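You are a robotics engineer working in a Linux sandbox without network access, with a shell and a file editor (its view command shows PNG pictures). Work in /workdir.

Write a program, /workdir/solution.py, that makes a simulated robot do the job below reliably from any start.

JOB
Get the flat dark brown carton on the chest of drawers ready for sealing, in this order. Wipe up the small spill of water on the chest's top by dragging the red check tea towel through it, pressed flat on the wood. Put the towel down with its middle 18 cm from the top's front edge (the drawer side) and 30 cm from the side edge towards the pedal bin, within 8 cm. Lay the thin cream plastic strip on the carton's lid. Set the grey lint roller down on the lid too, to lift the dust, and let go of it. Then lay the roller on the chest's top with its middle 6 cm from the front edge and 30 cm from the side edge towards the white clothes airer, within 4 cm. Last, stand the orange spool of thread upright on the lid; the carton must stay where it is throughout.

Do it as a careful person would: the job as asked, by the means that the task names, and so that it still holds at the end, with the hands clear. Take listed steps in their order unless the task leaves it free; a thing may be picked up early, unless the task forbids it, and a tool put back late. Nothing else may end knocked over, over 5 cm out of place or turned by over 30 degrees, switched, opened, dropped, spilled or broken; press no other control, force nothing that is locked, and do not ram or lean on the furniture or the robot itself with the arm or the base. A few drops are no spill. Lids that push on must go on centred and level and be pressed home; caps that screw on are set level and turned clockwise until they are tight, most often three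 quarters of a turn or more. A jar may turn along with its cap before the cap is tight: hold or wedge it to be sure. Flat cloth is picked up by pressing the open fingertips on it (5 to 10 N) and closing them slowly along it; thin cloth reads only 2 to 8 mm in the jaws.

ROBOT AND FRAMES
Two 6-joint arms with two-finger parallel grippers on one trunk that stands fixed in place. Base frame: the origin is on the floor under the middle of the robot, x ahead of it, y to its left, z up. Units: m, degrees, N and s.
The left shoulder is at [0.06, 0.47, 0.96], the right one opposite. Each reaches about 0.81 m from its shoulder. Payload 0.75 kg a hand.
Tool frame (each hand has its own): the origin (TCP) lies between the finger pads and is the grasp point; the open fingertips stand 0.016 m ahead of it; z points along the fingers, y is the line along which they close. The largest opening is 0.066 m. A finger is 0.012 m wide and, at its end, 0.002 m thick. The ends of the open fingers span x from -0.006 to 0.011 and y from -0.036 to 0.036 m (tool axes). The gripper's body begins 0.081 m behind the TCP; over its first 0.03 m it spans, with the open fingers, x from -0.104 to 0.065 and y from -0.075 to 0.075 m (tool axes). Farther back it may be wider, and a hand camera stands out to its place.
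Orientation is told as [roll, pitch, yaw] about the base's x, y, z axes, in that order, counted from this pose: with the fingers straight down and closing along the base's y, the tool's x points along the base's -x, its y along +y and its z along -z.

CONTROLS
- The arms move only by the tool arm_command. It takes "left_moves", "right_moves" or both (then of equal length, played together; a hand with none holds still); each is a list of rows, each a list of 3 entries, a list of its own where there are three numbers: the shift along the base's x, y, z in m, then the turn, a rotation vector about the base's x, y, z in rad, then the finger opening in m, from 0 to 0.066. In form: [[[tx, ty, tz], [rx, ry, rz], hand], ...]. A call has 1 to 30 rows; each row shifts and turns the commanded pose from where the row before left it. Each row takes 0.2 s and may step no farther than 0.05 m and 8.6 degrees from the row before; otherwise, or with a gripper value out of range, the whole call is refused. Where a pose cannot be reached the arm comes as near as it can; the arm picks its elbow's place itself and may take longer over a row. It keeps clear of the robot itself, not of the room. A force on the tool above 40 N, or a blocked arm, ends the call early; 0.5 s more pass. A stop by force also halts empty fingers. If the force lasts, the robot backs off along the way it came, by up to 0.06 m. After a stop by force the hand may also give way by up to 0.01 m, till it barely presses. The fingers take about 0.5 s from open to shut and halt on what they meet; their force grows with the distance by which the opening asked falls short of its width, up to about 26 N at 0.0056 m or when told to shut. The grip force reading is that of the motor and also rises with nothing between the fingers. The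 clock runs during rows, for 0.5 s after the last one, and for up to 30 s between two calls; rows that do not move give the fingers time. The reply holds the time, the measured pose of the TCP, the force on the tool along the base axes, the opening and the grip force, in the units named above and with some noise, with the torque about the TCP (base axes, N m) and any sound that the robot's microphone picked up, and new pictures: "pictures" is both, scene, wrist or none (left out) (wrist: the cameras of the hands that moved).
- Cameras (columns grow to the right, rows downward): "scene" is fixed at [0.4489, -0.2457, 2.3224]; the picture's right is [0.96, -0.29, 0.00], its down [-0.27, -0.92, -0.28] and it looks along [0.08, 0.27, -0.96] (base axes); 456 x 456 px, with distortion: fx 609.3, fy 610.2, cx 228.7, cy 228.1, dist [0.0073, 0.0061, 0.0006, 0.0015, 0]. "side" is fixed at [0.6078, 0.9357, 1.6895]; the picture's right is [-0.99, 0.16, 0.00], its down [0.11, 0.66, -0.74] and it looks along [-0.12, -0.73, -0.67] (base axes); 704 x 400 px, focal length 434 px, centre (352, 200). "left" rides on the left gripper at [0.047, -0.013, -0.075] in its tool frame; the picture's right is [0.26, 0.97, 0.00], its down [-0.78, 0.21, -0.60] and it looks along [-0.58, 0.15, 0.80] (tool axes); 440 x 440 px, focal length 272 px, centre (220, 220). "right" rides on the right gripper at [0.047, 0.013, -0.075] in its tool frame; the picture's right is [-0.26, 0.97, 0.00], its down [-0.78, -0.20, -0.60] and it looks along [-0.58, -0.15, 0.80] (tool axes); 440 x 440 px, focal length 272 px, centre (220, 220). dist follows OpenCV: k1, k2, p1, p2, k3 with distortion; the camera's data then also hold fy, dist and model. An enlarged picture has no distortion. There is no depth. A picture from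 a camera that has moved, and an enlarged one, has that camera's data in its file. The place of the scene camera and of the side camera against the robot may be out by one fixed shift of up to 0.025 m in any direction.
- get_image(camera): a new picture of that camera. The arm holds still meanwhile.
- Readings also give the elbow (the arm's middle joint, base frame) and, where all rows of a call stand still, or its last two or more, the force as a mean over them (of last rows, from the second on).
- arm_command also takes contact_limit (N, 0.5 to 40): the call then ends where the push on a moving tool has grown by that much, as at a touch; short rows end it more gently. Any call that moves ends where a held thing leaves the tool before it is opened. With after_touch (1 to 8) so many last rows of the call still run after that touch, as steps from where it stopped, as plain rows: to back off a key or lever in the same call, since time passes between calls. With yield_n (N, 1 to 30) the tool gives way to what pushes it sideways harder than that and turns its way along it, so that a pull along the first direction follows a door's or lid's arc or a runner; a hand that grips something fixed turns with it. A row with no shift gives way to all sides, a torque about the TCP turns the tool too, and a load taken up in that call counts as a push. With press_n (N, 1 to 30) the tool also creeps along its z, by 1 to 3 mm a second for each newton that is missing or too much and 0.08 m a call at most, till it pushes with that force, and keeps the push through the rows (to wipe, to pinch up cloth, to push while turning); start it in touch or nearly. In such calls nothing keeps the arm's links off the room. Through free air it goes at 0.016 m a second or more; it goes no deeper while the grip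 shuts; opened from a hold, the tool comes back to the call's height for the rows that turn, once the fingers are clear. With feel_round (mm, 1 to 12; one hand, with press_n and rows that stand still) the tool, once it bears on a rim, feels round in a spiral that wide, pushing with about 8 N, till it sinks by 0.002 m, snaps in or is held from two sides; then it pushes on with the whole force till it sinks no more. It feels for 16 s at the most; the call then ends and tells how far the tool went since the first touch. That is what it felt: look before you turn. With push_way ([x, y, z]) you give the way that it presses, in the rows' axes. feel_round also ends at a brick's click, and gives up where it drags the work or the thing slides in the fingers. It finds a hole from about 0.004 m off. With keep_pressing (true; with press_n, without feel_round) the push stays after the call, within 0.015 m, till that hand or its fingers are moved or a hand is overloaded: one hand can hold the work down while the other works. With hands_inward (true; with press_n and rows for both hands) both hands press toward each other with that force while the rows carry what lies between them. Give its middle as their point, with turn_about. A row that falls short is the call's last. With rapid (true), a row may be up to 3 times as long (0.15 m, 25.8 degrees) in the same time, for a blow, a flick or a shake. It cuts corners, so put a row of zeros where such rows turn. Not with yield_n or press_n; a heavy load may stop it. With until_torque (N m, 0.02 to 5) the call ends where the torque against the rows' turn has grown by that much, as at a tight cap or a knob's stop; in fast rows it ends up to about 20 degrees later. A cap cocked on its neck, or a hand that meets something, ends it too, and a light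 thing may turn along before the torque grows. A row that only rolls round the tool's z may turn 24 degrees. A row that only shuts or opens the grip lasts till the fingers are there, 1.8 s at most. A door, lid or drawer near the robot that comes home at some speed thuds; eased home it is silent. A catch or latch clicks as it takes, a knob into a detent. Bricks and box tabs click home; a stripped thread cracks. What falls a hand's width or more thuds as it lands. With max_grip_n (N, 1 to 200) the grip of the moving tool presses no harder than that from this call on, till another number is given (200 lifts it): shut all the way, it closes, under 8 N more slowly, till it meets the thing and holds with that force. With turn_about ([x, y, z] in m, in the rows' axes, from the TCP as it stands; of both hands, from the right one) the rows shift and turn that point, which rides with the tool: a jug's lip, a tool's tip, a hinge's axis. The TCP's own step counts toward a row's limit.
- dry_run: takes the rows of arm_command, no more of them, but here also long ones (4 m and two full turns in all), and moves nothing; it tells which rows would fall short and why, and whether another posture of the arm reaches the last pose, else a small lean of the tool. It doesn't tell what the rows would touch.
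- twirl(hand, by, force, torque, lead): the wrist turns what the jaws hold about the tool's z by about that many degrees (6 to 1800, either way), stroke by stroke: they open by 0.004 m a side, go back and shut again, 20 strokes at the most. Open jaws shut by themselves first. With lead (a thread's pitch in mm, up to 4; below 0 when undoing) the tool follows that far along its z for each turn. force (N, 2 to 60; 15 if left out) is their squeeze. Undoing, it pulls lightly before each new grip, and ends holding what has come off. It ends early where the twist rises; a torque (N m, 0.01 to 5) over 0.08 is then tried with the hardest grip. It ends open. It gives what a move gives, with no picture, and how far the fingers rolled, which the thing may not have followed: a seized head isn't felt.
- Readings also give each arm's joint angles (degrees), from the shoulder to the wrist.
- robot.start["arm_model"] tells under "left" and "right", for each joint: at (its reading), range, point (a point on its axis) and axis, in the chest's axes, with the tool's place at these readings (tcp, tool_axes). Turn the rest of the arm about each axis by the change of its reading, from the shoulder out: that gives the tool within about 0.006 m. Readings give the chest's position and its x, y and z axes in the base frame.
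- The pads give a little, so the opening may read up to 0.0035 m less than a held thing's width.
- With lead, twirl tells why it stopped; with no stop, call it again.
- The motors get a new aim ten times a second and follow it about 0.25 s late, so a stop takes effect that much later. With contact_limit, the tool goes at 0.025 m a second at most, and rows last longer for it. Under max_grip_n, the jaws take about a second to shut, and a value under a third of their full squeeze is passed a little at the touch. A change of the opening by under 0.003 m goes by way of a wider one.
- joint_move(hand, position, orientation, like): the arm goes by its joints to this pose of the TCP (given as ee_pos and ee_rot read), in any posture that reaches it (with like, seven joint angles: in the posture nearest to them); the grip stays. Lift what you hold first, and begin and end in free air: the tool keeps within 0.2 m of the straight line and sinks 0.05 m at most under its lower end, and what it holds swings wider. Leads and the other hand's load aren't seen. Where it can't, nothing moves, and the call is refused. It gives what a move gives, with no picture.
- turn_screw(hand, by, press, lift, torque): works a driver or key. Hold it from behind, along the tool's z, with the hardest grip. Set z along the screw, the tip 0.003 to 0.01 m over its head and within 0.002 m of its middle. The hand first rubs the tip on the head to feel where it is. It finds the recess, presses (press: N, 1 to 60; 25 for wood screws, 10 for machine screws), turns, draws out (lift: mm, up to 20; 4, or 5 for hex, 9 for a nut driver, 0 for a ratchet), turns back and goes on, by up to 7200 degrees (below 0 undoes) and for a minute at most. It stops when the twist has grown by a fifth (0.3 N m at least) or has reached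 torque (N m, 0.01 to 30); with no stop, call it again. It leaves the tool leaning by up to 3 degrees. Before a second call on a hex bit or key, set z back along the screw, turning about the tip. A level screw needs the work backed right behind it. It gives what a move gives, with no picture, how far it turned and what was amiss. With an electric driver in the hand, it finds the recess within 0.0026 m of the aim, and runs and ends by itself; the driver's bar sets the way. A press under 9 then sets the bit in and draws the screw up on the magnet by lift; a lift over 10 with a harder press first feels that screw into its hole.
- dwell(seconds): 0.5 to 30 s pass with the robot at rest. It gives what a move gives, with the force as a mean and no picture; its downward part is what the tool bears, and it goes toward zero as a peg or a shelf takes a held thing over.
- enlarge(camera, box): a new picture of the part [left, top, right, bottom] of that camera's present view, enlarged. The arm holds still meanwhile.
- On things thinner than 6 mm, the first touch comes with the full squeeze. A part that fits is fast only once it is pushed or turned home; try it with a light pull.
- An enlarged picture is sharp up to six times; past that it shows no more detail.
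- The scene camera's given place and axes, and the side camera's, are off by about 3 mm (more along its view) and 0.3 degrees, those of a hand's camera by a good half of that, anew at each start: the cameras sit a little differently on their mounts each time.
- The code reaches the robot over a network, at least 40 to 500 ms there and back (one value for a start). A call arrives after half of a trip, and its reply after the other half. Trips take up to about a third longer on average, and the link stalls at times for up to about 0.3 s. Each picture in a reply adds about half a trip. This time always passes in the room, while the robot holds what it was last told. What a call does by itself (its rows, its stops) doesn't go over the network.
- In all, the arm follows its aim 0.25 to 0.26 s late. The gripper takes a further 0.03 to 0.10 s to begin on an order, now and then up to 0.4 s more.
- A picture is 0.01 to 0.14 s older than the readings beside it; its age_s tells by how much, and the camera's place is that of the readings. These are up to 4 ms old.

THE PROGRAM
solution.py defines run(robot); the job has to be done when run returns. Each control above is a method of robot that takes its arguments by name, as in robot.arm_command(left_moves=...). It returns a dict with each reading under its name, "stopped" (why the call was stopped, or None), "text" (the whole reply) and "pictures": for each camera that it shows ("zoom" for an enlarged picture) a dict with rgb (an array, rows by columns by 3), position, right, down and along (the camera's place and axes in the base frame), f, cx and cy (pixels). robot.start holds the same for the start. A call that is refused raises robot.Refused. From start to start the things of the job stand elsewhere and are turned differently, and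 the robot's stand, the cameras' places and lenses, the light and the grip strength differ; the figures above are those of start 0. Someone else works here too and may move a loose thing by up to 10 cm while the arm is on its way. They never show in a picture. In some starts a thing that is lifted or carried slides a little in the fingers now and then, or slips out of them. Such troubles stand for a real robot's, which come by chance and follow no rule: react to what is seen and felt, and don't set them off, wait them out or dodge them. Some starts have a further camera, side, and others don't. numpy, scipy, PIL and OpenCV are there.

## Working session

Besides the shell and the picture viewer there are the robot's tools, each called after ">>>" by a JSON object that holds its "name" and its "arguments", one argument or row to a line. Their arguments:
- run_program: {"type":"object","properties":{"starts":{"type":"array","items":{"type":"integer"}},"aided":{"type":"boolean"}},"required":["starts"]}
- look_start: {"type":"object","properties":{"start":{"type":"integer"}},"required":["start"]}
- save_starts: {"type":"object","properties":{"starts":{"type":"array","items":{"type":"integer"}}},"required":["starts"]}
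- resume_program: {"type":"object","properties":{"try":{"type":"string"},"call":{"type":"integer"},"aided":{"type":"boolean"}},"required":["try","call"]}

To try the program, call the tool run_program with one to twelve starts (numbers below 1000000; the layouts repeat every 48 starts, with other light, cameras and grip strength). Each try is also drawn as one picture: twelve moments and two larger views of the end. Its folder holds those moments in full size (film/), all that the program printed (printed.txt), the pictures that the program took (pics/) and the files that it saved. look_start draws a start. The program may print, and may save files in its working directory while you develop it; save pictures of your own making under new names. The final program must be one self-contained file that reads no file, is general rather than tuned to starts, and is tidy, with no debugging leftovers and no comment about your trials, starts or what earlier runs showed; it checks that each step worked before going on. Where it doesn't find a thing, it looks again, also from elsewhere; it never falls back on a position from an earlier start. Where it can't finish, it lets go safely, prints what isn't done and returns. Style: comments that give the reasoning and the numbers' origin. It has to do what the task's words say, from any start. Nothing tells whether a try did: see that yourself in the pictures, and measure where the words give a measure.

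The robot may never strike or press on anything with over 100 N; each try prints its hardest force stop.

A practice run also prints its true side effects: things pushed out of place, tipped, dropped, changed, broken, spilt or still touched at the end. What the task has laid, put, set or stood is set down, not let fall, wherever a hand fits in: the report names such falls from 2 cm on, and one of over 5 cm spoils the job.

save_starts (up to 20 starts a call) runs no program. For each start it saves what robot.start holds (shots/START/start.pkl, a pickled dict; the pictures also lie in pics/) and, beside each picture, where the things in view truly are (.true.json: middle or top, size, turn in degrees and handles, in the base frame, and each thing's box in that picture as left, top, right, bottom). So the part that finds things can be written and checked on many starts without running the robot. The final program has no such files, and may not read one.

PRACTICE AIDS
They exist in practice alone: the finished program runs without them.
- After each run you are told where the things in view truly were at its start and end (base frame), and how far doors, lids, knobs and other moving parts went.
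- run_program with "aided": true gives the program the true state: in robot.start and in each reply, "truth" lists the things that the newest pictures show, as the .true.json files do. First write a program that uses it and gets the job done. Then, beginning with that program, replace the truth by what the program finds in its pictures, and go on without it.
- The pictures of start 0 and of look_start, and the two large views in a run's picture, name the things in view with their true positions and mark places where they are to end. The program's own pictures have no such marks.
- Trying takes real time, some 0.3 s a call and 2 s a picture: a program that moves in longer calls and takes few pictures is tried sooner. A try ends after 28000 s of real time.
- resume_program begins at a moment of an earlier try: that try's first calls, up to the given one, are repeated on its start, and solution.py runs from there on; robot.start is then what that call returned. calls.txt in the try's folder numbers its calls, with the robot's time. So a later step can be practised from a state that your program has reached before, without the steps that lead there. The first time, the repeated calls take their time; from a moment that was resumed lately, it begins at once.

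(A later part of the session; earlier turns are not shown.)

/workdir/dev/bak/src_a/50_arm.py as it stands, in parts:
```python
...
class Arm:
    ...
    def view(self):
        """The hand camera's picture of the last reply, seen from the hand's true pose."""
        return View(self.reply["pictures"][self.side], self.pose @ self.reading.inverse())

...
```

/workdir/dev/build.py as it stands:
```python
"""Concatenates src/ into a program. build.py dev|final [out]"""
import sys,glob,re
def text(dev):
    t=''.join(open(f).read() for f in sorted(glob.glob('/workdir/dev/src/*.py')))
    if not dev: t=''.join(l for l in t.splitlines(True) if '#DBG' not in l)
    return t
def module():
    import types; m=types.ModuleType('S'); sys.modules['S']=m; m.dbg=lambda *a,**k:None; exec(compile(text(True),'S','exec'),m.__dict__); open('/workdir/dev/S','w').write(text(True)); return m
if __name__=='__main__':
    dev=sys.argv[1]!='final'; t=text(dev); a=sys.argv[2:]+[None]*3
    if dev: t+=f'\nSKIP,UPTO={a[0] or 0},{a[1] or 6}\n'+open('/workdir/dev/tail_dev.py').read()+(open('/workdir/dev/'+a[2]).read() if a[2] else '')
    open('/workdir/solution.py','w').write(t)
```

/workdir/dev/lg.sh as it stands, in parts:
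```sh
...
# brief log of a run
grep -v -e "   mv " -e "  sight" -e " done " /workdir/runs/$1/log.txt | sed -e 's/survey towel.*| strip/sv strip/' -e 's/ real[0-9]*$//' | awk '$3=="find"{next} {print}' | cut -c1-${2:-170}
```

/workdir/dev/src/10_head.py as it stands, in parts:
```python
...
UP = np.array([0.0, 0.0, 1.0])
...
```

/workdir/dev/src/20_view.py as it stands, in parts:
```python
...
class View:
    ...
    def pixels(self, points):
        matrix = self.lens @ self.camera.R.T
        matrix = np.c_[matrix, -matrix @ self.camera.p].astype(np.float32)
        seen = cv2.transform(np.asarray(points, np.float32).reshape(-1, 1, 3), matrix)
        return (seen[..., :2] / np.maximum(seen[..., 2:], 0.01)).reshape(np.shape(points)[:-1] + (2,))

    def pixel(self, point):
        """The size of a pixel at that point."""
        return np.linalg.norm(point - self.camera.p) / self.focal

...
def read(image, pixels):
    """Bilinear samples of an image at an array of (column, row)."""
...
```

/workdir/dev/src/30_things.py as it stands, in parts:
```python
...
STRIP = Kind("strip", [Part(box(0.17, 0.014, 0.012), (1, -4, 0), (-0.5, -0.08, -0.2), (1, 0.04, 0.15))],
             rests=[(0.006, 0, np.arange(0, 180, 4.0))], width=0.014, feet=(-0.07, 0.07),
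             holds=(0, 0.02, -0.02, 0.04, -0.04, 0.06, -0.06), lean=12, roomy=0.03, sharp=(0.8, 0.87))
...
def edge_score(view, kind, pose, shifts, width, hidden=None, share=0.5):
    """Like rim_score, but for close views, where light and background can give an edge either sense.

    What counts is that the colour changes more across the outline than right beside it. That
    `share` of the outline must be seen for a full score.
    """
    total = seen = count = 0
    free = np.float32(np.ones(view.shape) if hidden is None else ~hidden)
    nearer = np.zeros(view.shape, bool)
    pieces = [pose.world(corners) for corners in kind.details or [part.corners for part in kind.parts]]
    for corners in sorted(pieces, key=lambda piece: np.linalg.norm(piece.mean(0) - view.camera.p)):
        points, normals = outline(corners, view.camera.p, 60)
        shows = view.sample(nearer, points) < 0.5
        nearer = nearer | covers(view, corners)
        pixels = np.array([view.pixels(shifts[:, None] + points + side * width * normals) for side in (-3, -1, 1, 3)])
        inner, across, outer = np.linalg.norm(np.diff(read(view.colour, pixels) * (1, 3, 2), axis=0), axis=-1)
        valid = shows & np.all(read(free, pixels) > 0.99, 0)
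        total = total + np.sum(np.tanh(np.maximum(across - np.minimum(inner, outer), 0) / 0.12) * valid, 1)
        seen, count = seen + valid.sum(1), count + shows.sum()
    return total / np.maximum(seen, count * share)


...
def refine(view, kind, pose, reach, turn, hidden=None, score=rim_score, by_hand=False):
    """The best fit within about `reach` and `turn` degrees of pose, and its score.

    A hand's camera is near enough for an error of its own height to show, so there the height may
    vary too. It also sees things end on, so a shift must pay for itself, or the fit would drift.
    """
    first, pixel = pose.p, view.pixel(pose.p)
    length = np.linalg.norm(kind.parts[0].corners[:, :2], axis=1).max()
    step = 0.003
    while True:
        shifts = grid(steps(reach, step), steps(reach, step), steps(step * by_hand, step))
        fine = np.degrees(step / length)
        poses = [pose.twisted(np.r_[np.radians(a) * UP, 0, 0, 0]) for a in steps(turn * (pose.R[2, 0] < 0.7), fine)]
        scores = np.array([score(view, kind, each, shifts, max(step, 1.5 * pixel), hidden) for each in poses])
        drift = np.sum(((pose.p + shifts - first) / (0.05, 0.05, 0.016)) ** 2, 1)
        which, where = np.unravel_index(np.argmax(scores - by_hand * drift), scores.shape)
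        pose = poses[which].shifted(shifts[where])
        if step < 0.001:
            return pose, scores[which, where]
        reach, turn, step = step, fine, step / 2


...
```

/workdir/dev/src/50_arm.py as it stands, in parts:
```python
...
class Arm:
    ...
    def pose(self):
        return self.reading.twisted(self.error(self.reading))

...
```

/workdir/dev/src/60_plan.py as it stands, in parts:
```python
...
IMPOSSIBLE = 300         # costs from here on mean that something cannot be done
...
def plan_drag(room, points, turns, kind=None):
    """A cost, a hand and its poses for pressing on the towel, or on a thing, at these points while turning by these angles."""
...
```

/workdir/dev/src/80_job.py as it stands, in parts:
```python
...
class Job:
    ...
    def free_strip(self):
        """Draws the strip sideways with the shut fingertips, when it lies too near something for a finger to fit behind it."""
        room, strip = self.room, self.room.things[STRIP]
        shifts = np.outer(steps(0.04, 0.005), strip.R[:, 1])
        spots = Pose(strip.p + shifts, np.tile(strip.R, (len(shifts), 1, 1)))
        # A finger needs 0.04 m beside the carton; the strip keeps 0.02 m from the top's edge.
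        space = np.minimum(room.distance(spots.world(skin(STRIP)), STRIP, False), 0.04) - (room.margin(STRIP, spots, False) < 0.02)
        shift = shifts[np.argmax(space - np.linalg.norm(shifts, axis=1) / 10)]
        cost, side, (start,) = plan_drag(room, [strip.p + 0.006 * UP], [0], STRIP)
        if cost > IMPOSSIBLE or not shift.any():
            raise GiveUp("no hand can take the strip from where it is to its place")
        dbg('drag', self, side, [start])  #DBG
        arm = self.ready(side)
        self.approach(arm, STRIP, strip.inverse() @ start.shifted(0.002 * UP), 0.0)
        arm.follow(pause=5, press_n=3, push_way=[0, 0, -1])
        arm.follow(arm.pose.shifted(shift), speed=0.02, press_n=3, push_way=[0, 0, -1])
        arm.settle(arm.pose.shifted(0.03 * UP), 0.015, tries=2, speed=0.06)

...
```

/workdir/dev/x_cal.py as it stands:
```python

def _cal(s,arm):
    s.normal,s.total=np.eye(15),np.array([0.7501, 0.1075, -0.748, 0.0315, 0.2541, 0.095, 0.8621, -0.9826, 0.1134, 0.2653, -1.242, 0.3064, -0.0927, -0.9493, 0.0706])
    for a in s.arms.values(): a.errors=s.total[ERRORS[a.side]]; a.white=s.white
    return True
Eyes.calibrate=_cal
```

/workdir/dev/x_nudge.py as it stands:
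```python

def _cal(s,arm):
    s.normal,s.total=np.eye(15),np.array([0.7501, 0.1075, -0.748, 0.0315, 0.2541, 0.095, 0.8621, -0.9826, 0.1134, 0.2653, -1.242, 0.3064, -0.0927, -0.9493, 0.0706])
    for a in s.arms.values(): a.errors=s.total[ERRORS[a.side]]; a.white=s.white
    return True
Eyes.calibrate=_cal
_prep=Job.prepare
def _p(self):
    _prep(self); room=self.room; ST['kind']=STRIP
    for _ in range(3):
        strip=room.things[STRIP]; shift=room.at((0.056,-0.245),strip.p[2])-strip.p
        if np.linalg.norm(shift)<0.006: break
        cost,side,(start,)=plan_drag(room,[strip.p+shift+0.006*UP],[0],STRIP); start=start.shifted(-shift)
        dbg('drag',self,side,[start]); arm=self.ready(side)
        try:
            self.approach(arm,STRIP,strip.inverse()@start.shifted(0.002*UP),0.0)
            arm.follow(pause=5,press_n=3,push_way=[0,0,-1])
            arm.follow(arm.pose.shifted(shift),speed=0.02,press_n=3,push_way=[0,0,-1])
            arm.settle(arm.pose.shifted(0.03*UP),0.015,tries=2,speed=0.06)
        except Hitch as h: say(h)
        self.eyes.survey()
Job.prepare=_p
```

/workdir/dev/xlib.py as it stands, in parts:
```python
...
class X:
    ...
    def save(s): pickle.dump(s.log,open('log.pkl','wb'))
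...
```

```bash
cd /workdir/dev; grep " find strip" /workdir/runs/018_start20/log.txt | tail -5; ls /workdir/runs/018_start20/pics | tail -24 | grep png | tr '\n' ' '; python - <<'E'
from PIL import Image; import glob,numpy as np
f=sorted(glob.glob('/workdir/runs/018_start20/pics/*.png')); z=[x for x in f if 'zoom' in x][-5:-3]; l=[x for x in f if 'left' in x][-3::2]
Image.fromarray(np.hstack([np.array(Image.open(x).convert('RGB').resize((440,440))) for x in z+l])).save('/workdir/v/t.png')
E
```

```text
 50 182.5   find strip 0.00/0.63 err[-1 2 0] -0deg tilt0
 51 182.5   find strip 0.00/0.63 err[-1 1 0] -0deg tilt0
 52 182.5   find strip 0.00/0.63 err[-1 1 0] -0deg tilt0
 53 182.5   find strip 0.00/0.63 err[-1 1 0] -0deg tilt0
 54 182.5   find strip 0.00/0.52 err[82 510 0] -17deg tilt0
108_zoom.png 111_left.png 115_left.png 117_left.png 128_scene.png 129_zoom.png 130_zoom.png 131_zoom.png 132_zoom.png 133_zoom.png 134_zoom.png 135_zoom.png 
```

View /workdir/v/t.png

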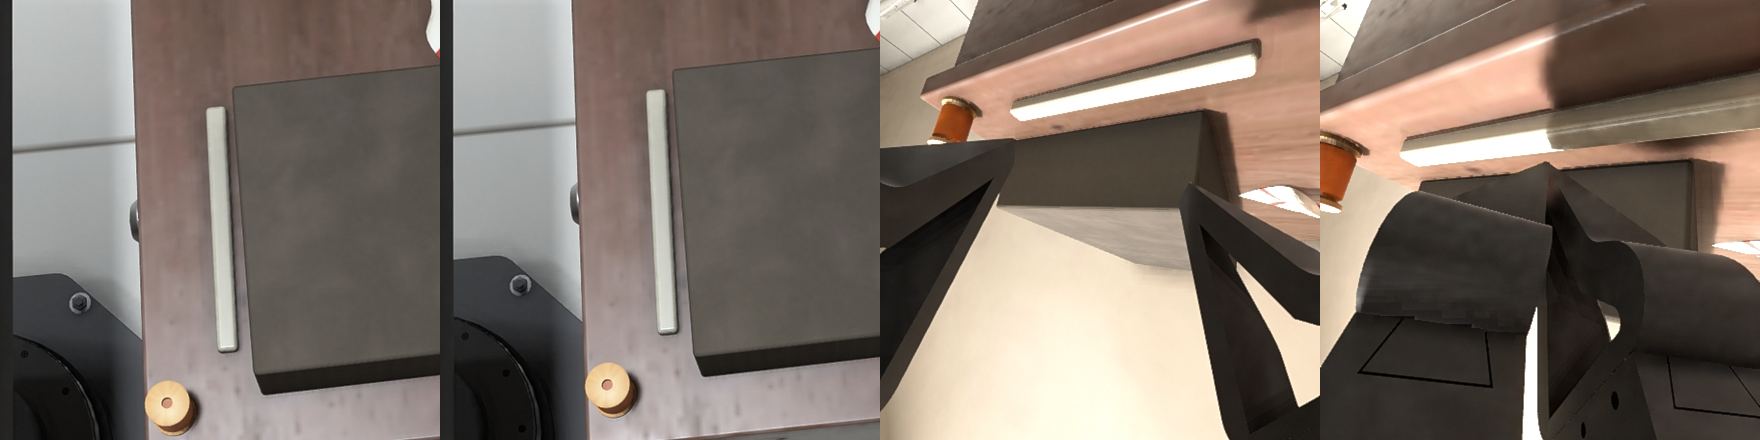

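```bash
cd /workdir/dev; python - <<'E'
p='src/30_things.py'; t=open(p).read()
t=t.replace("valid = shows & np.all(read(free, pixels) > 0.99, 0)","valid = shows & np.all(read(free, pixels[1:3]) > 0.99, 0)")
t=t.replace("    first, pixel = pose.p, view.pixel(pose.p)\n","    first, pixel, spread = pose.p, view.pixel(pose.p), (5 * reach, 5 * reach, 0.016)\n").replace("/ (0.05, 0.05, 0.016)) ** 2","/ spread) ** 2")
open(p,'w').write(t)
E
python build.py dev 2 3 x_nudge.py
```

```text
(no output)
```

>>> {"name": "resume_program", "arguments": {
  "try": "015_start20",
  "call": 58,
  "aided": true
}}

```text
start 20: the program ran to its end; ended at 194 s after 55 calls; force stops 0; side effects: none; picture: runs/019_start20/film.png
truly, at the start (base frame, m): red check tea towel middle [0.582, 0.352, 0.951]; chest of drawers top top [0.523, 0.25, 0.95], turned -90.0 degrees; plastic strip middle [0.325, 0.01, 0.956], turned 90.0 degrees; brown carton middle [0.55, -0.01, 0.987], turned 180.0 degrees; lint roller middle [0.357, 0.446, 0.976], turned -89.0 degrees; thread spool middle [0.318, -0.117, 0.971], turned -119.0 degrees; top chest drawer middle [0.456, 0.25, 0.81], slid to 0.0 (shut 0.0, open 0.343)
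truly, at the end (base frame, m): red check tea towel middle [0.516, 0.359, 0.955]; chest of drawers top top [0.523, 0.25, 0.95], turned -90.0 degrees; plastic strip middle [0.362, 0.015, 0.956], turned 90.0 degrees; brown carton middle [0.552, -0.012, 0.987], turned -179.0 degrees; lint roller middle [0.357, 0.446, 0.976], turned -90.0 degrees; thread spool middle [0.318, -0.117, 0.971], turned -119.0 degrees
truly, parts that move: top chest drawer slides from 0 (shut) to 343 (open) mm: 0 at the start, 0 to 0 on the way, 0 at the end; second chest drawer slides from 0 (shut) to 343 (open) mm: 0 at the start, 0 to 0 on the way, 0 at the end
6],
       [ 0.085,  0.007, -0.006],
       [ 0.085,  0.007,  0.006]]), tint=(1, -4, 0), low=(-0.5, -0.08, -0.2), high=(1, 0.04, 0.15))], rests=[(0.006, 0, array([  0.,   4.,   8.,  12.,  16.,  20.,  24.,  28.,  32.,  36.,  40.,
        44.,  48.,  52.,  56.,  60.,  64.,  68.,  72.,  76.,  80.,  84.,
        88.,  92.,  96., 100., 104., 108., 112., 116., 120., 124., 128.,
       132., 136., 140., 144., 148., 152., 156., 160., 164., 168., 172.,
       176.]))], width=0.014, feet=(-0.07, 0.07), holds=(0, 0.02, -0.02, 0.04, -0.04, 0.06, -0.06), lean=12, roomy=0.03, sharp=(0.8, 0.87), details=())
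```

```bash
cd /workdir/dev; grep -v " find " /workdir/runs/019_start20/log.txt | sed -e 's/survey towel.*| strip/sv strip/' -e 's/| roller.*//' | cut -c1-130 | grep -v -e "g 0.06" | sed -n 3,70p
```

```text
 10 115.3 drag left [34 -204]y-50t50r0.38
 13 134.0   hover strip 90 0.98  moved [8 0 1] err[7 3 1] 0deg tilt0
 14 136.2     mv l 3 [8 -164 82] e[2 0 -1] 0.5d F [-5, 12, -1] g 0.0 r0.361   IN[22 -9 93]t0y90 
 15 137.5     mv l 3 [20 -178 62] e[-0 2 1] 0.1d F [-8, 12, -2] g 0.0 r0.368   IN[18 -8 66]t0y90 
 16 137.5   hover strip 45 0.96  moved [2 1 -1] err[9 3 0] -1deg tilt0
 17 139.3     mv l 3 [34 -194 42] e[-1 -1 0] 0.2d F [-8, 12, -1] g 0.0 r0.377   IN[16 -8 37]t0y90 
 18 139.3   hover strip 18 0.93  moved [1 0 1] err[10 3 1] -1deg tilt0
 19 140.9     mv l 2 [43 -203 30] e[-1 0 1] 0.5d F [-6, 12, 2] g 0.0 r0.384   IN[15 -8 20]t0y90 
 19 140.9   at off(tool) [-0 -1 -1] [39 -213 6]y90.0 t0
 20 142.7     mv l 5 [48 -208 30]  F [1, -2, 9] g 0.0 r0.384 3  IN[19 -9 14]t0y90 
 21 145.6     mv l 11 [65 -236 18] e[1 6 -12] 0.8d F [-9, 18, 6] g 0.0 r0.414 3  IN[24 -16 -14]t23y90 CARTON2 
 22 146.9     mv l 3 [61 -237 21] e[-4 -1 -27] 2.8d F [0, 4, -8] g 0.0 r0.422   IN[29 -15 -11]t0y90 CARTON3 
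 23 148.2     mv l 3 [65 -240 44] e[-1 -4 -4] 0.4d F [-1, 2, -9] g 0.0 r0.426   IN[50 -16 -0]t0y90 CARTON3 
 24 150.5     mv l 8 [-20 -134 196] e[7 -4 9] 1.0d F [0, 1, -10] g 0.0 r0.403    CARTON3 
 29 152.9 sv strip [31 -226 6]y90.0 t0 
 29 152.9 drag right [22 -224]y0t55r0.52
 32 162.4   hover strip 90 0.93  moved [-5 3 -2] err[-6 5 -2] -1deg tilt0
 33 164.3     mv r 3 [-35 -224 84] e[2 -4 4] 0.4d F [-3, -17, -2] g 0.0 r0.537   IN[25 -1 100]t0y90 CARTON3 
 34 165.6     mv r 3 [-17 -218 63] e[-1 3 5] 1.0d F [0, 6, 6] g 0.0 r0.537   IN[18 -8 73]t0y90 CARTON3 
 35 166.5     mv r 1 [-16 -220 58] e[-0 0 -0] 0.3d F [0, 6, 6] g 0.0 r0.535   IN[15 -5 69]t0y90 CARTON3 
 36 166.5   hover strip 45 0.90  moved [0 0 1] err[-6 5 -1] -4deg tilt0
 37 168.3     mv r 3 [4 -223 34] e[0 -3 -6] 1.3d F [-4, -21, -1] g 0.0 r0.535   IN[7 -1 40]t0y90 CARTON3 
 38 169.2     mv r 1 [5 -219 41] e[1 1 1] 0.2d F [-4, -22, -3] g 0.0 r0.539   IN[13 -5 42]t0y90 CARTON3 
 39 169.2   hover strip 18 0.90  moved [0 0 1] err[-6 5 -0] -3deg tilt0
 40 170.7     mv r 2 [14 -218 33] e[-3 2 5] 1.1d F [0, 7, 6] g 0.0 r0.536   IN[11 -7 31]t0y90 CARTON3 
 41 171.6     mv r 1 [16 -220 30] e[-0 1 2] 0.6d F [-2, 3, 6] g 0.0 r0.535   IN[7 -7 31]t0y89 CARTON3 
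 41 171.6   at off(tool) [-1 1 -1] [36 -227 6]y89.0 t0
 42 173.3     mv r 5 [17 -220 25]  F [-2, 7, 10] g 0.0 r0.534 3  IN[3 -6 30]t0y89 CARTON3 
 43 175.8     mv r 9 [30 -231 25] e[-12 10 -0] 1.6d F [-4, 23, 9] g 0.0 r0.521 3  IN[3 0 29]t0y88 CARTON3 
 44 177.1     mv r 3 [42 -242 30] e[12 -11 -25] 3.3d F [-1, -4, -9] g 0.0 r0.525   IN[7 9 31]t0y90 CARTON3 
 45 178.4     mv r 3 [33 -232 54] e[3 -1 -0] 0.5d F [1, 0, -7] g 0.0 r0.531   IN[22 -2 53]t0y90 CARTON3 
 46 180.5     mv r 7 [-99 -227 209] e[1 2 22] 2.5d F [2, -28, -14] g 0.0 r0.585    CARTON3 
 55 184.0 sv strip [62 -235 6]y90.0 t0 
 55 184.0 Traceback (most recent call last):
  File "solution.py", line 1706, in run
    try: _run(Rec(robot))
         ~~~~^^^^^^^^^^^^
  File "solution.py", line 1617, in run
    job.prepare()
    ~~~~~~~~~~~^^
  File "solution.py", line 1719, in _p
    strip=room.things[STRIP]; shift=room.at((0.056,-0.245),strip.p[2])-strip.p
          ~~~~~~~~~~~^^^^^^^
KeyError: Kind(name='strip', parts=[Part(corners=array([[-0.085, -0.007, -0.006],
       [-0.085, -0.007,  0.006],
       [-0.085,  0.007, -0.006],
       [-0.085,  0.007,  0.006],
       [ 0.085, -0.007, -0.006],
       [ 0.085, -0.007,  0.006],
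       [ 0.085,  0.007, -0.006],
       [ 0.085,  0.007,  0.006]]), tint=(1, -4, 0), low=(-0.5, -0.08, -0.2), high=(1, 0.04, 0.15))], rests=[(0.006, 0, array([  0.
        44.,  48.,  52.,  56.,  60.,  64.,  68.,  72.,  76.,  80.,  84.,
        88.,  92.,  96., 100., 104., 108., 112., 116., 120., 124., 128.,
       132., 136., 140., 144., 148., 152., 156., 160., 164., 168., 172.,
       176.]))], width=0.014, feet=(-0.07, 0.07), holds=(0, 0.02, -0.02, 0.04, -0.04, 0.06, -0.06), lean=12, roomy=0.03, sharp=(0.

 55 184.0 end real167 cpu26
```

```bash
cd /workdir/dev; grep -n arm_command /workdir/runs/019_start20/calls.txt | tail -2; grep " find strip" /workdir/runs/019_start20/log.txt | tail -5; python - <<'E'
p='src/80_job.py'; t=open(p).read()
t=t.replace('''        cost, side, (start,) = plan_drag(room, [strip.p + 0.006 * UP], [0], STRIP)
        if cost > IMPOSSIBLE or not shift.any():
            raise''','''        cost, side, (start,) = plan_drag(room, [strip.p + 0.006 * UP], [0], STRIP)
        if cost > IMPOSSIBLE or not shift.any():
            raise''')
open(p,'w').write(t)
E
python build.py dev 2 3 x_cal.py
```

```text
104:104 180.5 s arm_command
105:105 184.0 s arm_command
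 51 184.0   find strip 0.00/0.61 err[-2 1 0] -0deg tilt0
 52 184.0   find strip 0.00/0.63 err[-2 1 0] 0deg tilt0
 53 184.0   find strip 0.00/0.49 err[-0 -18 0] 0deg tilt0
 54 184.0   find strip 0.00/0.60 err[-2 1 0] -0deg tilt0
 55 184.0   find strip 0.00/0.51 err[72 503 0] -17deg tilt0
```

```bash
cd /workdir/dev; ls; ls src; wc -l src/*; ls ../runs | tail -20
```

```text
S
__pycache__
bak
build.py
carries.py
common.py
data.py
errmodel.py
fake.py
handerr.pkl
handerr.py
lg.sh
mkcal.py
mkset.py
mkset2.py
moves.py
overview.py
probes.pkl
setA.pkl
setA_c.pkl
setA_r.pkl
setB.pkl
setB_c.pkl
setB_r.pkl
shifts.pkl
src
stats.py
t2.py
t_arm.py
t_cal.py
t_chest.py
t_chest2.py
t_close.py
t_dbg.py
t_edge.py
t_edge3.py
t_moved.py
t_plan.py
t_prof.py
t_score.py
t_score2.py
t_score3.py
t_spill.py
t_spill0.py
t_things.py
tail_dev.py
v_held.py
v_hover.py
v_over.py
v_roller.py
v_spool.py
wipeview.py
x_cal.py
x_nudge.py
x_pics.py
x_shape.py
xlib.py
10_head.py
20_view.py
30_things.py
50_arm.py
55_calib.py
60_plan.py
70_eyes.py
80_job.py
  103 src/10_head.py
  126 src/20_view.py
  232 src/30_things.py
  217 src/50_arm.py
   85 src/55_calib.py
  326 src/60_plan.py
  182 src/70_eyes.py
  363 src/80_job.py
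 1634 total
014_start31
014_start35
014_start8
014_start9
015_start11
015_start15
015_start16
015_start17
015_start18
015_start19
015_start20
015_start21
015_start3
015_start31
015_start4
015_start5
016_start20
017_start20
018_start20
019_start20
```

```bash
cd /workdir/dev; cat src/80_job*
```

```text
# ------------------------------------------------------------------ the job
TRIES = 7        # for each step, relays and second looks included
WET = 0.015      # water is duller than this even under glare; the wood's own grain is not


@dataclass
class Load:
    """A thing in a hand."""
    arm: Arm
    kind: Kind
    held: Pose        # of the thing in the tool's axes
    home: Pose        # where it was taken from
    plan: Plan

    @property
    def gripped(self):
        return abs(self.arm.gap - self.kind.width) < 0.008


@dataclass
class Step:
    name: str
    attempt: Callable     # tells whether it went all the way
    miss: Callable        # how far the result is from being right; 0 or less if it is
    lasts: bool           # whether the result must still hold at the end
    done: bool = False
    tries: int = 0


class Job:
    def __init__(self, robot):
        self.arms = {side: Arm(robot, side) for side in SHOULDER}
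        self.eyes = Eyes(robot, self.arms)
        self.load = self.spill = self.doubted = self.relayed = None

    @property
    def room(self):
        return self.eyes.room

    def ready(self, side):
        """The arm, with the other one out of its way."""
        for other in self.arms.values():
            if other.side != side:
                other.park()
        return self.arms[side]

    def look_at(self, place):
        """Takes the nearer hand to where its camera sees a place on the top."""
        point = self.room.at(place)
        arm = self.ready(min(self.room.sides, key=lambda side: np.linalg.norm(point - SHOULDER[side])))
        arm.travel(plan_look(arm.side, point))
        return arm

    def prepare(self):
        """Calibrates both arms while the towel is still flat. An arm that is too far off to manage that is not used."""
        eyes = self.eyes
        eyes.survey()
        middle = self.room.at(eyes.towel_middle())
        for side in sorted(SHOULDER, key=lambda side: np.linalg.norm(middle - SHOULDER[side])):
            for _ in range(3):
                if not eyes.calibrate(self.ready(side)):
                    eyes.survey()
                elif self.arms[side].white is not None:
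                    break
        eyes.adopt_shift()
        self.room.sides = [side for side, arm in self.arms.items() if arm.white is not None]
        if not self.room.sides:
            raise GiveUp("neither hand's camera can make out the towel")

    # ---- the towel
    def drag(self, side, stations):
        """Pinches the towel at the first station and drags it through the others, pressed on the wood."""
        dbg('drag', self, side, stations)  #DBG
        arm, start = self.ready(side), stations[0]
        pattern = Pattern(self.eyes.scene, self.room.sheet, self.room.towel)
        arm.travel(start.shifted(0.04 * away(start)), opening=0.06)
        if not pattern.unmoved(self.eyes.overview()):
            raise Hitch("the towel has been moved")
        down = dict(push_way=[0, 0, -1])
        for force in (7, 9):
            arm.settle(start.shifted(0.02 * UP), 0.006, tries=2, speed=0.08, opening=0.06)
            arm.follow(start.shifted(0.001 * UP), speed=0.04)
            arm.follow(pause=5, press_n=force, **down)
            arm.follow(pause=12, opening=0.0, press_n=force, **down)
            # A fold reads 0.002 m, empty jaws 0.0003. Unpinched, the cloth still follows the pressing tips.
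            dbg('pinch', arm)  #DBG
            if arm.gap > 0.001 or force == 9:
                break
            arm.settle(start.shifted(0.025 * UP), 0.012, tries=2, speed=0.08)
        for station in stations[1:]:
            for _ in range(2):
                if not arm.follow(station.shifted((arm.pose.p[2] - station.p[2]) * UP), speed=0.05, press_n=5, **down):
                    break
            dbg('station', self, arm)  #DBG
        arm.follow(arm.pose.shifted(0.012 * UP))
        arm.follow(pause=4, opening=0.045)
        arm.settle(arm.pose.shifted(0.03 * UP), 0.015, tries=2, speed=0.08)

    def drag_by_best(self, spots, cost, course):
        """Drags the towel by the cheapest of the spots from which a hand can follow course(spot)."""
        plans = []
        for _ in range(8):
            spot = spots[np.argmin(cost)]
            places, turns = course(spot)
            strain, side, stations = plan_drag(self.room, [self.room.at(place) for place in places], turns)
            plans.append((strain + cost.min(), side, stations))
            cost = cost + IMPOSSIBLE * (np.linalg.norm(spots - spot, axis=1) < 0.02)
        strain, side, stations = min(plans, key=lambda plan: plan[0])
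        if strain > IMPOSSIBLE:
            raise GiveUp("no hand can drag the towel there")
        self.drag(side, stations)

    def inside_hems(self, by):
        sheet = self.room.sheet
        return sheet.flat[ndimage.distance_transform_edt(self.room.towel) * sheet.cell > by]

    def find_spill(self):
        """The cells of the spill and how dull it is; the hand cameras look if the scene camera shows none."""
        eyes = self.eyes
        wet = eyes.wet(eyes.scene)
        for left in (0, 0.2, -0.2):
            if wet.max() <= WET:
                arm = self.look_at((0.1, left))
                view = arm.look()
                wet = eyes.wet(view, finger_mask(view, arm))
        if wet.max() <= WET:
            raise GiveUp("the spill is not to be seen")
        labels = ndimage.label(wet > wet.max() / 2)[0]
        return labels == labels.flat[np.argmax(wet)], wet.max()

    def wipe(self):
        room = self.room
        self.spill = self.spill or self.find_spill()
        spill, middle = room.sheet.flat[self.spill[0]].mean(0), self.eyes.towel_middle()
        dbg('spill', spill, self.spill[1], self.spill[0].sum())  #DBG

        def course(corner):
            # The strokes cover the spill's length; then the corner goes back, to bare the spill and the roller's goal.
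            places = np.array([corner] + [spill + (0, left) for left in (0.005, 0.025, -0.025, 0.01)] + [spill + (0.085, 0)])
            # A sheet dragged at r from its middle turns by r x d / (r^2 + g^2), g being 0.155 m for this towel.
            r, d = corner - middle, places - corner
            return places, np.degrees((r[0] * d[:, 1] - r[1] * d[:, 0]) / (r @ r + 0.155 ** 2))

        # Led by a corner, the towel swings round and spares the things along the front edge. The
        # corner is the one near the spill and far from the roller, pressed 0.04 m inside its hems.
        spots = self.inside_hems(0.04)
        cost = 150 * np.linalg.norm(spots - spill, axis=1) - 200 * np.linalg.norm(spots - middle, axis=1)
        if ROLLER in room.things:
            cost -= 30 * np.linalg.norm(spots - room.chest.local(room.things[ROLLER].p)[:2], axis=1)
        self.drag_by_best(spots, cost - cost.min(), course)
        return True

    def still_wet(self):
        """The share of the spill that is left, beyond a few drops."""
        patch, dull = self.spill
        left = self.eyes.wet(self.eyes.scene)[patch]
        dbg('left', left.max(), np.mean(left > dull / 2), np.mean(self.room.towel[patch]))  #DBG
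        return np.mean(left > max(dull / 2, WET)) - 0.05

    def towel_miss(self):
        """The middle of the towel's outline is found to about 0.01 m."""
        return np.linalg.norm(self.eyes.towel_middle() - TOWEL_GOAL) - (TOWEL_WITHIN - 0.012)

    def put_towel(self):
        """Pulls the towel nearer to its place, if the wiping did not leave it there."""
        if self.towel_miss() > 0:
            middle = self.eyes.towel_middle()
            # It is aimed 0.025 m behind the goal, to keep it off the things along the front edge.
            way = TOWEL_GOAL + (0.025, 0) - middle
            # Pulled on the line through its middle it does not turn. The cloth ahead of the pinch
            # rucks up rather than pushes, so well inside the hem it leaves the roller alone.
            spots = self.inside_hems(0.05)
            cost = 100 * np.linalg.norm(spots - middle - 0.04 * unit(way), axis=1)
            self.drag_by_best(spots, cost, lambda spot: ([spot, spot + way], [0, 0]))
        return True

    # ---- the other things
    def locate(self, kind):
        """The thing's pose. If the scene camera missed it, it looks again, and then the hands go and look."""
        things = self.room.things
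        if kind not in things:
            self.eyes.survey()
        for place in ((0.06, -0.3), (0.06, -0.1), (0.25, -0.26), (0.06, 0.2), (0.2, -0.05)):
            if kind in things or self.eyes.find_by_hand(self.look_at(place), kind):
                return things[kind]
        raise GiveUp(f"the {kind.name} is not to be seen")

    def approach(self, arm, kind, grip, gap):
        """Takes the hand down to a pose in the thing's axes, looking again at each stage. Returns the thing's pose."""
        thing = self.room.things[kind]
        # If the hand's camera doubted this very pose and the scene camera has found it again, it stands.
        sure = self.doubted is not None and np.linalg.norm(self.doubted.p - thing.p) < 0.006
        for distance in (HOVER, 0.045, 0.018):
            hand = thing @ grip
            stage = hand.shifted(distance * away(hand))
            if distance == HOVER:
                arm.travel(stage, opening=OPEN)
            else:
                arm.sink(stage, 0.004)
            seen = self.eyes.close_look(arm, kind, thing, 0.009 if distance == HOVER else 0.003)
            dbg('hover', self, arm, kind, thing, seen, distance)  #DBG
            if seen is not None:
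                thing = seen
            elif not sure:
                self.doubted = self.room.things[kind]
                raise Hitch(f"the {kind.name} is not where it was")
            if distance == HOVER:
                hand = thing @ grip
                arm.follow(hand.shifted(0.075 * away(hand)), opening=gap, pause=2)
        arm.sink(thing @ grip, 0.003)
        dbg('at', self, arm, kind, thing @ grip)  #DBG
        return thing

    def pick(self, arm, kind, plan):
        """Takes the thing and lifts it."""
        thing = self.approach(arm, kind, plan.grip, plan.gap)
        arm.follow(pause=5, opening=max(kind.width - 0.008, 0))
        arm.follow(pause=1, opening=0.0)
        self.load = Load(arm, kind, arm.pose.inverse() @ thing, thing, plan)
        dbg('closed', self, arm, kind)  #DBG
        self.check_grip()
        hand = thing @ plan.grip
        arm.follow(hand.shifted(0.035 * UP), speed=0.06)
        self.check_grip()
        arm.settle(lifted(arm.side, hand, thing, kind, plan.height), 0.012, tries=3, speed=0.12)

    def check_grip(self):
        if not self.load.gripped:
            dbg('lost', self.load.arm)  #DBG
            raise Hitch(f"the {self.load.kind.name} is not in the hand")

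    def set_down(self, target):
        """Carries the load over the target and lowers it there in stages, so that the joints' friction is mended on the way."""
        load = self.load
        arm, hand = load.arm, target @ load.held.inverse()
        self.check_grip()
        arm.reach(lifted(arm.side, hand, target, load.kind, load.plan.height))
        dbg('over', self, arm, load)  #DBG
        for height, within, tries in ((0.025, 0.004, 2), (0.009, 0.003, 2), (0, 0.003, 1)):
            self.check_grip()
            arm.settle(hand.shifted(height * UP), within, tries, speed=0.07)
        dbg('down', self, arm, load.kind, hand)  #DBG
        self.check_grip()
        self.room.things[load.kind] = target
        self.release()

    def release(self):
        """Opens slowly and draws the hand away. The jaws widen only once it begins to rise, lest a fingertip drag the carton."""
        arm, gap = self.load.arm, self.load.plan.gap
        arm.opening = max(arm.gap - 0.006, 0)
        arm.follow(pause=4, opening=min(arm.gap + 0.008, OPEN))
        self.load = None
        start = arm.pose
        arm.follow(start.shifted(0.012 * UP), speed=0.03)
        arm.follow(start.shifted(0.014 * UP), speed=0.03, pause=2, opening=max(gap, arm.opening))
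        arm.follow(start.shifted(0.014 * UP + 0.06 * away(start)), speed=0.08)

    def let_go(self):
        """After a trouble: a thing that is still held goes back to where it came from, and the jaws open."""
        if self.load is not None and self.load.gripped:
            self.set_down(self.load.home)
        elif self.load is not None:
            self.release()

    def free_strip(self):
        """Draws the strip sideways with the shut fingertips, when it lies too near something for a finger to fit behind it."""
        room, strip = self.room, self.room.things[STRIP]
        shifts = np.outer(steps(0.04, 0.005), strip.R[:, 1])
        spots = Pose(strip.p + shifts, np.tile(strip.R, (len(shifts), 1, 1)))
        # A finger needs 0.04 m beside the carton; the strip keeps 0.02 m from the top's edge.
        space = np.minimum(room.distance(spots.world(skin(STRIP)), STRIP, False), 0.04) - (room.margin(STRIP, spots, False) < 0.02)
        shift = shifts[np.argmax(space - np.linalg.norm(shifts, axis=1) / 10)]
        cost, side, (start,) = plan_drag(room, [strip.p + 0.006 * UP], [0], STRIP)
        if cost > IMPOSSIBLE or not shift.any():
            raise GiveUp("no hand can take the strip from where it is to its place")
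        dbg('drag', self, side, [start])  #DBG
        arm = self.ready(side)
        self.approach(arm, STRIP, strip.inverse() @ start.shifted(0.002 * UP), 0.0)
        arm.follow(pause=5, press_n=3, push_way=[0, 0, -1])
        arm.follow(arm.pose.shifted(shift), speed=0.02, press_n=3, push_way=[0, 0, -1])
        arm.settle(arm.pose.shifted(0.03 * UP), 0.015, tries=2, speed=0.06)

    def move(self, kind, spots):
        """Takes the thing to one of spots(room), or else to a place on the top from which a new grasp can.

        Tells whether it went the whole way.
        """
        self.locate(kind)
        # After one relay any single move will do, so that the thing is not passed round for ever.
        route = plan_route(self.room, kind, spots(self.room), IMPOSSIBLE if self.relayed is kind else 22)
        if not route and kind is STRIP:
            self.free_strip()
            return False
        if not route:
            raise GiveUp(f"no hand can take the {kind.name} from where it is to its place")
        plan, direct = route[0], len(route) == 1
        dbg('plan', self, kind, plan, direct)  #DBG
        self.pick(self.ready(plan.side), kind, plan)
        self.set_down(plan.target)
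        self.relayed = None if direct else kind
        return direct

    def lid_miss(self, kind):
        """How far the thing is from resting as it should, 0.005 m inside the lid's edges."""
        pose = self.locate(kind)
        upright = pose.R[2, 0] > 0.7
        return 0.005 - self.room.margin(kind, pose, True) if self.room.on_lid(pose) and upright == (kind is SPOOL) else 1

    def roller_miss(self):
        """The roller's middle is found to a few millimetres; 0.01 m of the tolerance is left for that."""
        pose = self.locate(ROLLER)
        return np.linalg.norm((pose.p - self.room.at(ROLLER_GOAL))[:2]) - (ROLLER_WITHIN - 0.01) + self.room.on_lid(pose)

    def steps(self):
        return [Step("wipe up the spill", self.wipe, self.still_wet, False),
                Step("put the towel in its place", self.put_towel, self.towel_miss, True),
                Step("lay the strip on the lid", lambda: self.move(STRIP, strip_spots), lambda: self.lid_miss(STRIP), True),
                Step("set the roller on the lid", lambda: self.move(ROLLER, roller_spots), lambda: self.lid_miss(ROLLER), False),
                Step("lay the roller in its place", lambda: self.move(ROLLER, Room.goal_spots), self.roller_miss, True),
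                Step("stand the spool on the lid", lambda: self.move(SPOOL, spool_spots), lambda: self.lid_miss(SPOOL), True)]

    def work(self, step):
        """Makes one attempt at a step, takes the hands away and looks whether it worked."""
        step.tries += 1
        if step.tries > TRIES:
            raise GiveUp(f"{TRIES} attempts to {step.name} did not work")
        try:
            went = step.attempt()
        except Hitch as hitch:
            print(f"Looking again: {hitch}.")
            dbg('HITCH', hitch)  #DBG
            self.let_go()
            went = False
        if not (went and all(arm.parked for arm in self.arms.values())):
            self.eyes.survey()
        step.done = went and step.miss() <= 0
        dbg('done' if step.done else 'again', step.name)  #DBG


def run(robot):
    job = Job(robot)
    todo = job.steps()
    todo = dbg('steps', todo) or todo  #DBG
    try:
        job.prepare()
        carton = job.room.carton
        while not all(step.done for step in todo):
            job.work(next(step for step in todo if not step.done))
            # Before the last step and after it, what was done earlier is checked again.
            for step in todo[:-1] if all(step.done for step in todo[:-1]) else ():
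                step.done = not step.lasts or step.miss() < 0.01
        for arm in job.arms.values():
            arm.park()
    except (GiveUp, robot.Refused) as trouble:
        print(f"Stopped: {trouble}. Not done: {'; '.join(step.name for step in todo if not step.done)}.")
        with suppress(GiveUp, robot.Refused):
            job.let_go()
            for arm in job.arms.values():
                arm.park()
    else:
        moved = np.linalg.norm(job.room.carton.p - carton.p)
        print("All done." if moved < 0.015 else f"All steps are done, but the carton has moved by {moved:.3f} m.")
```

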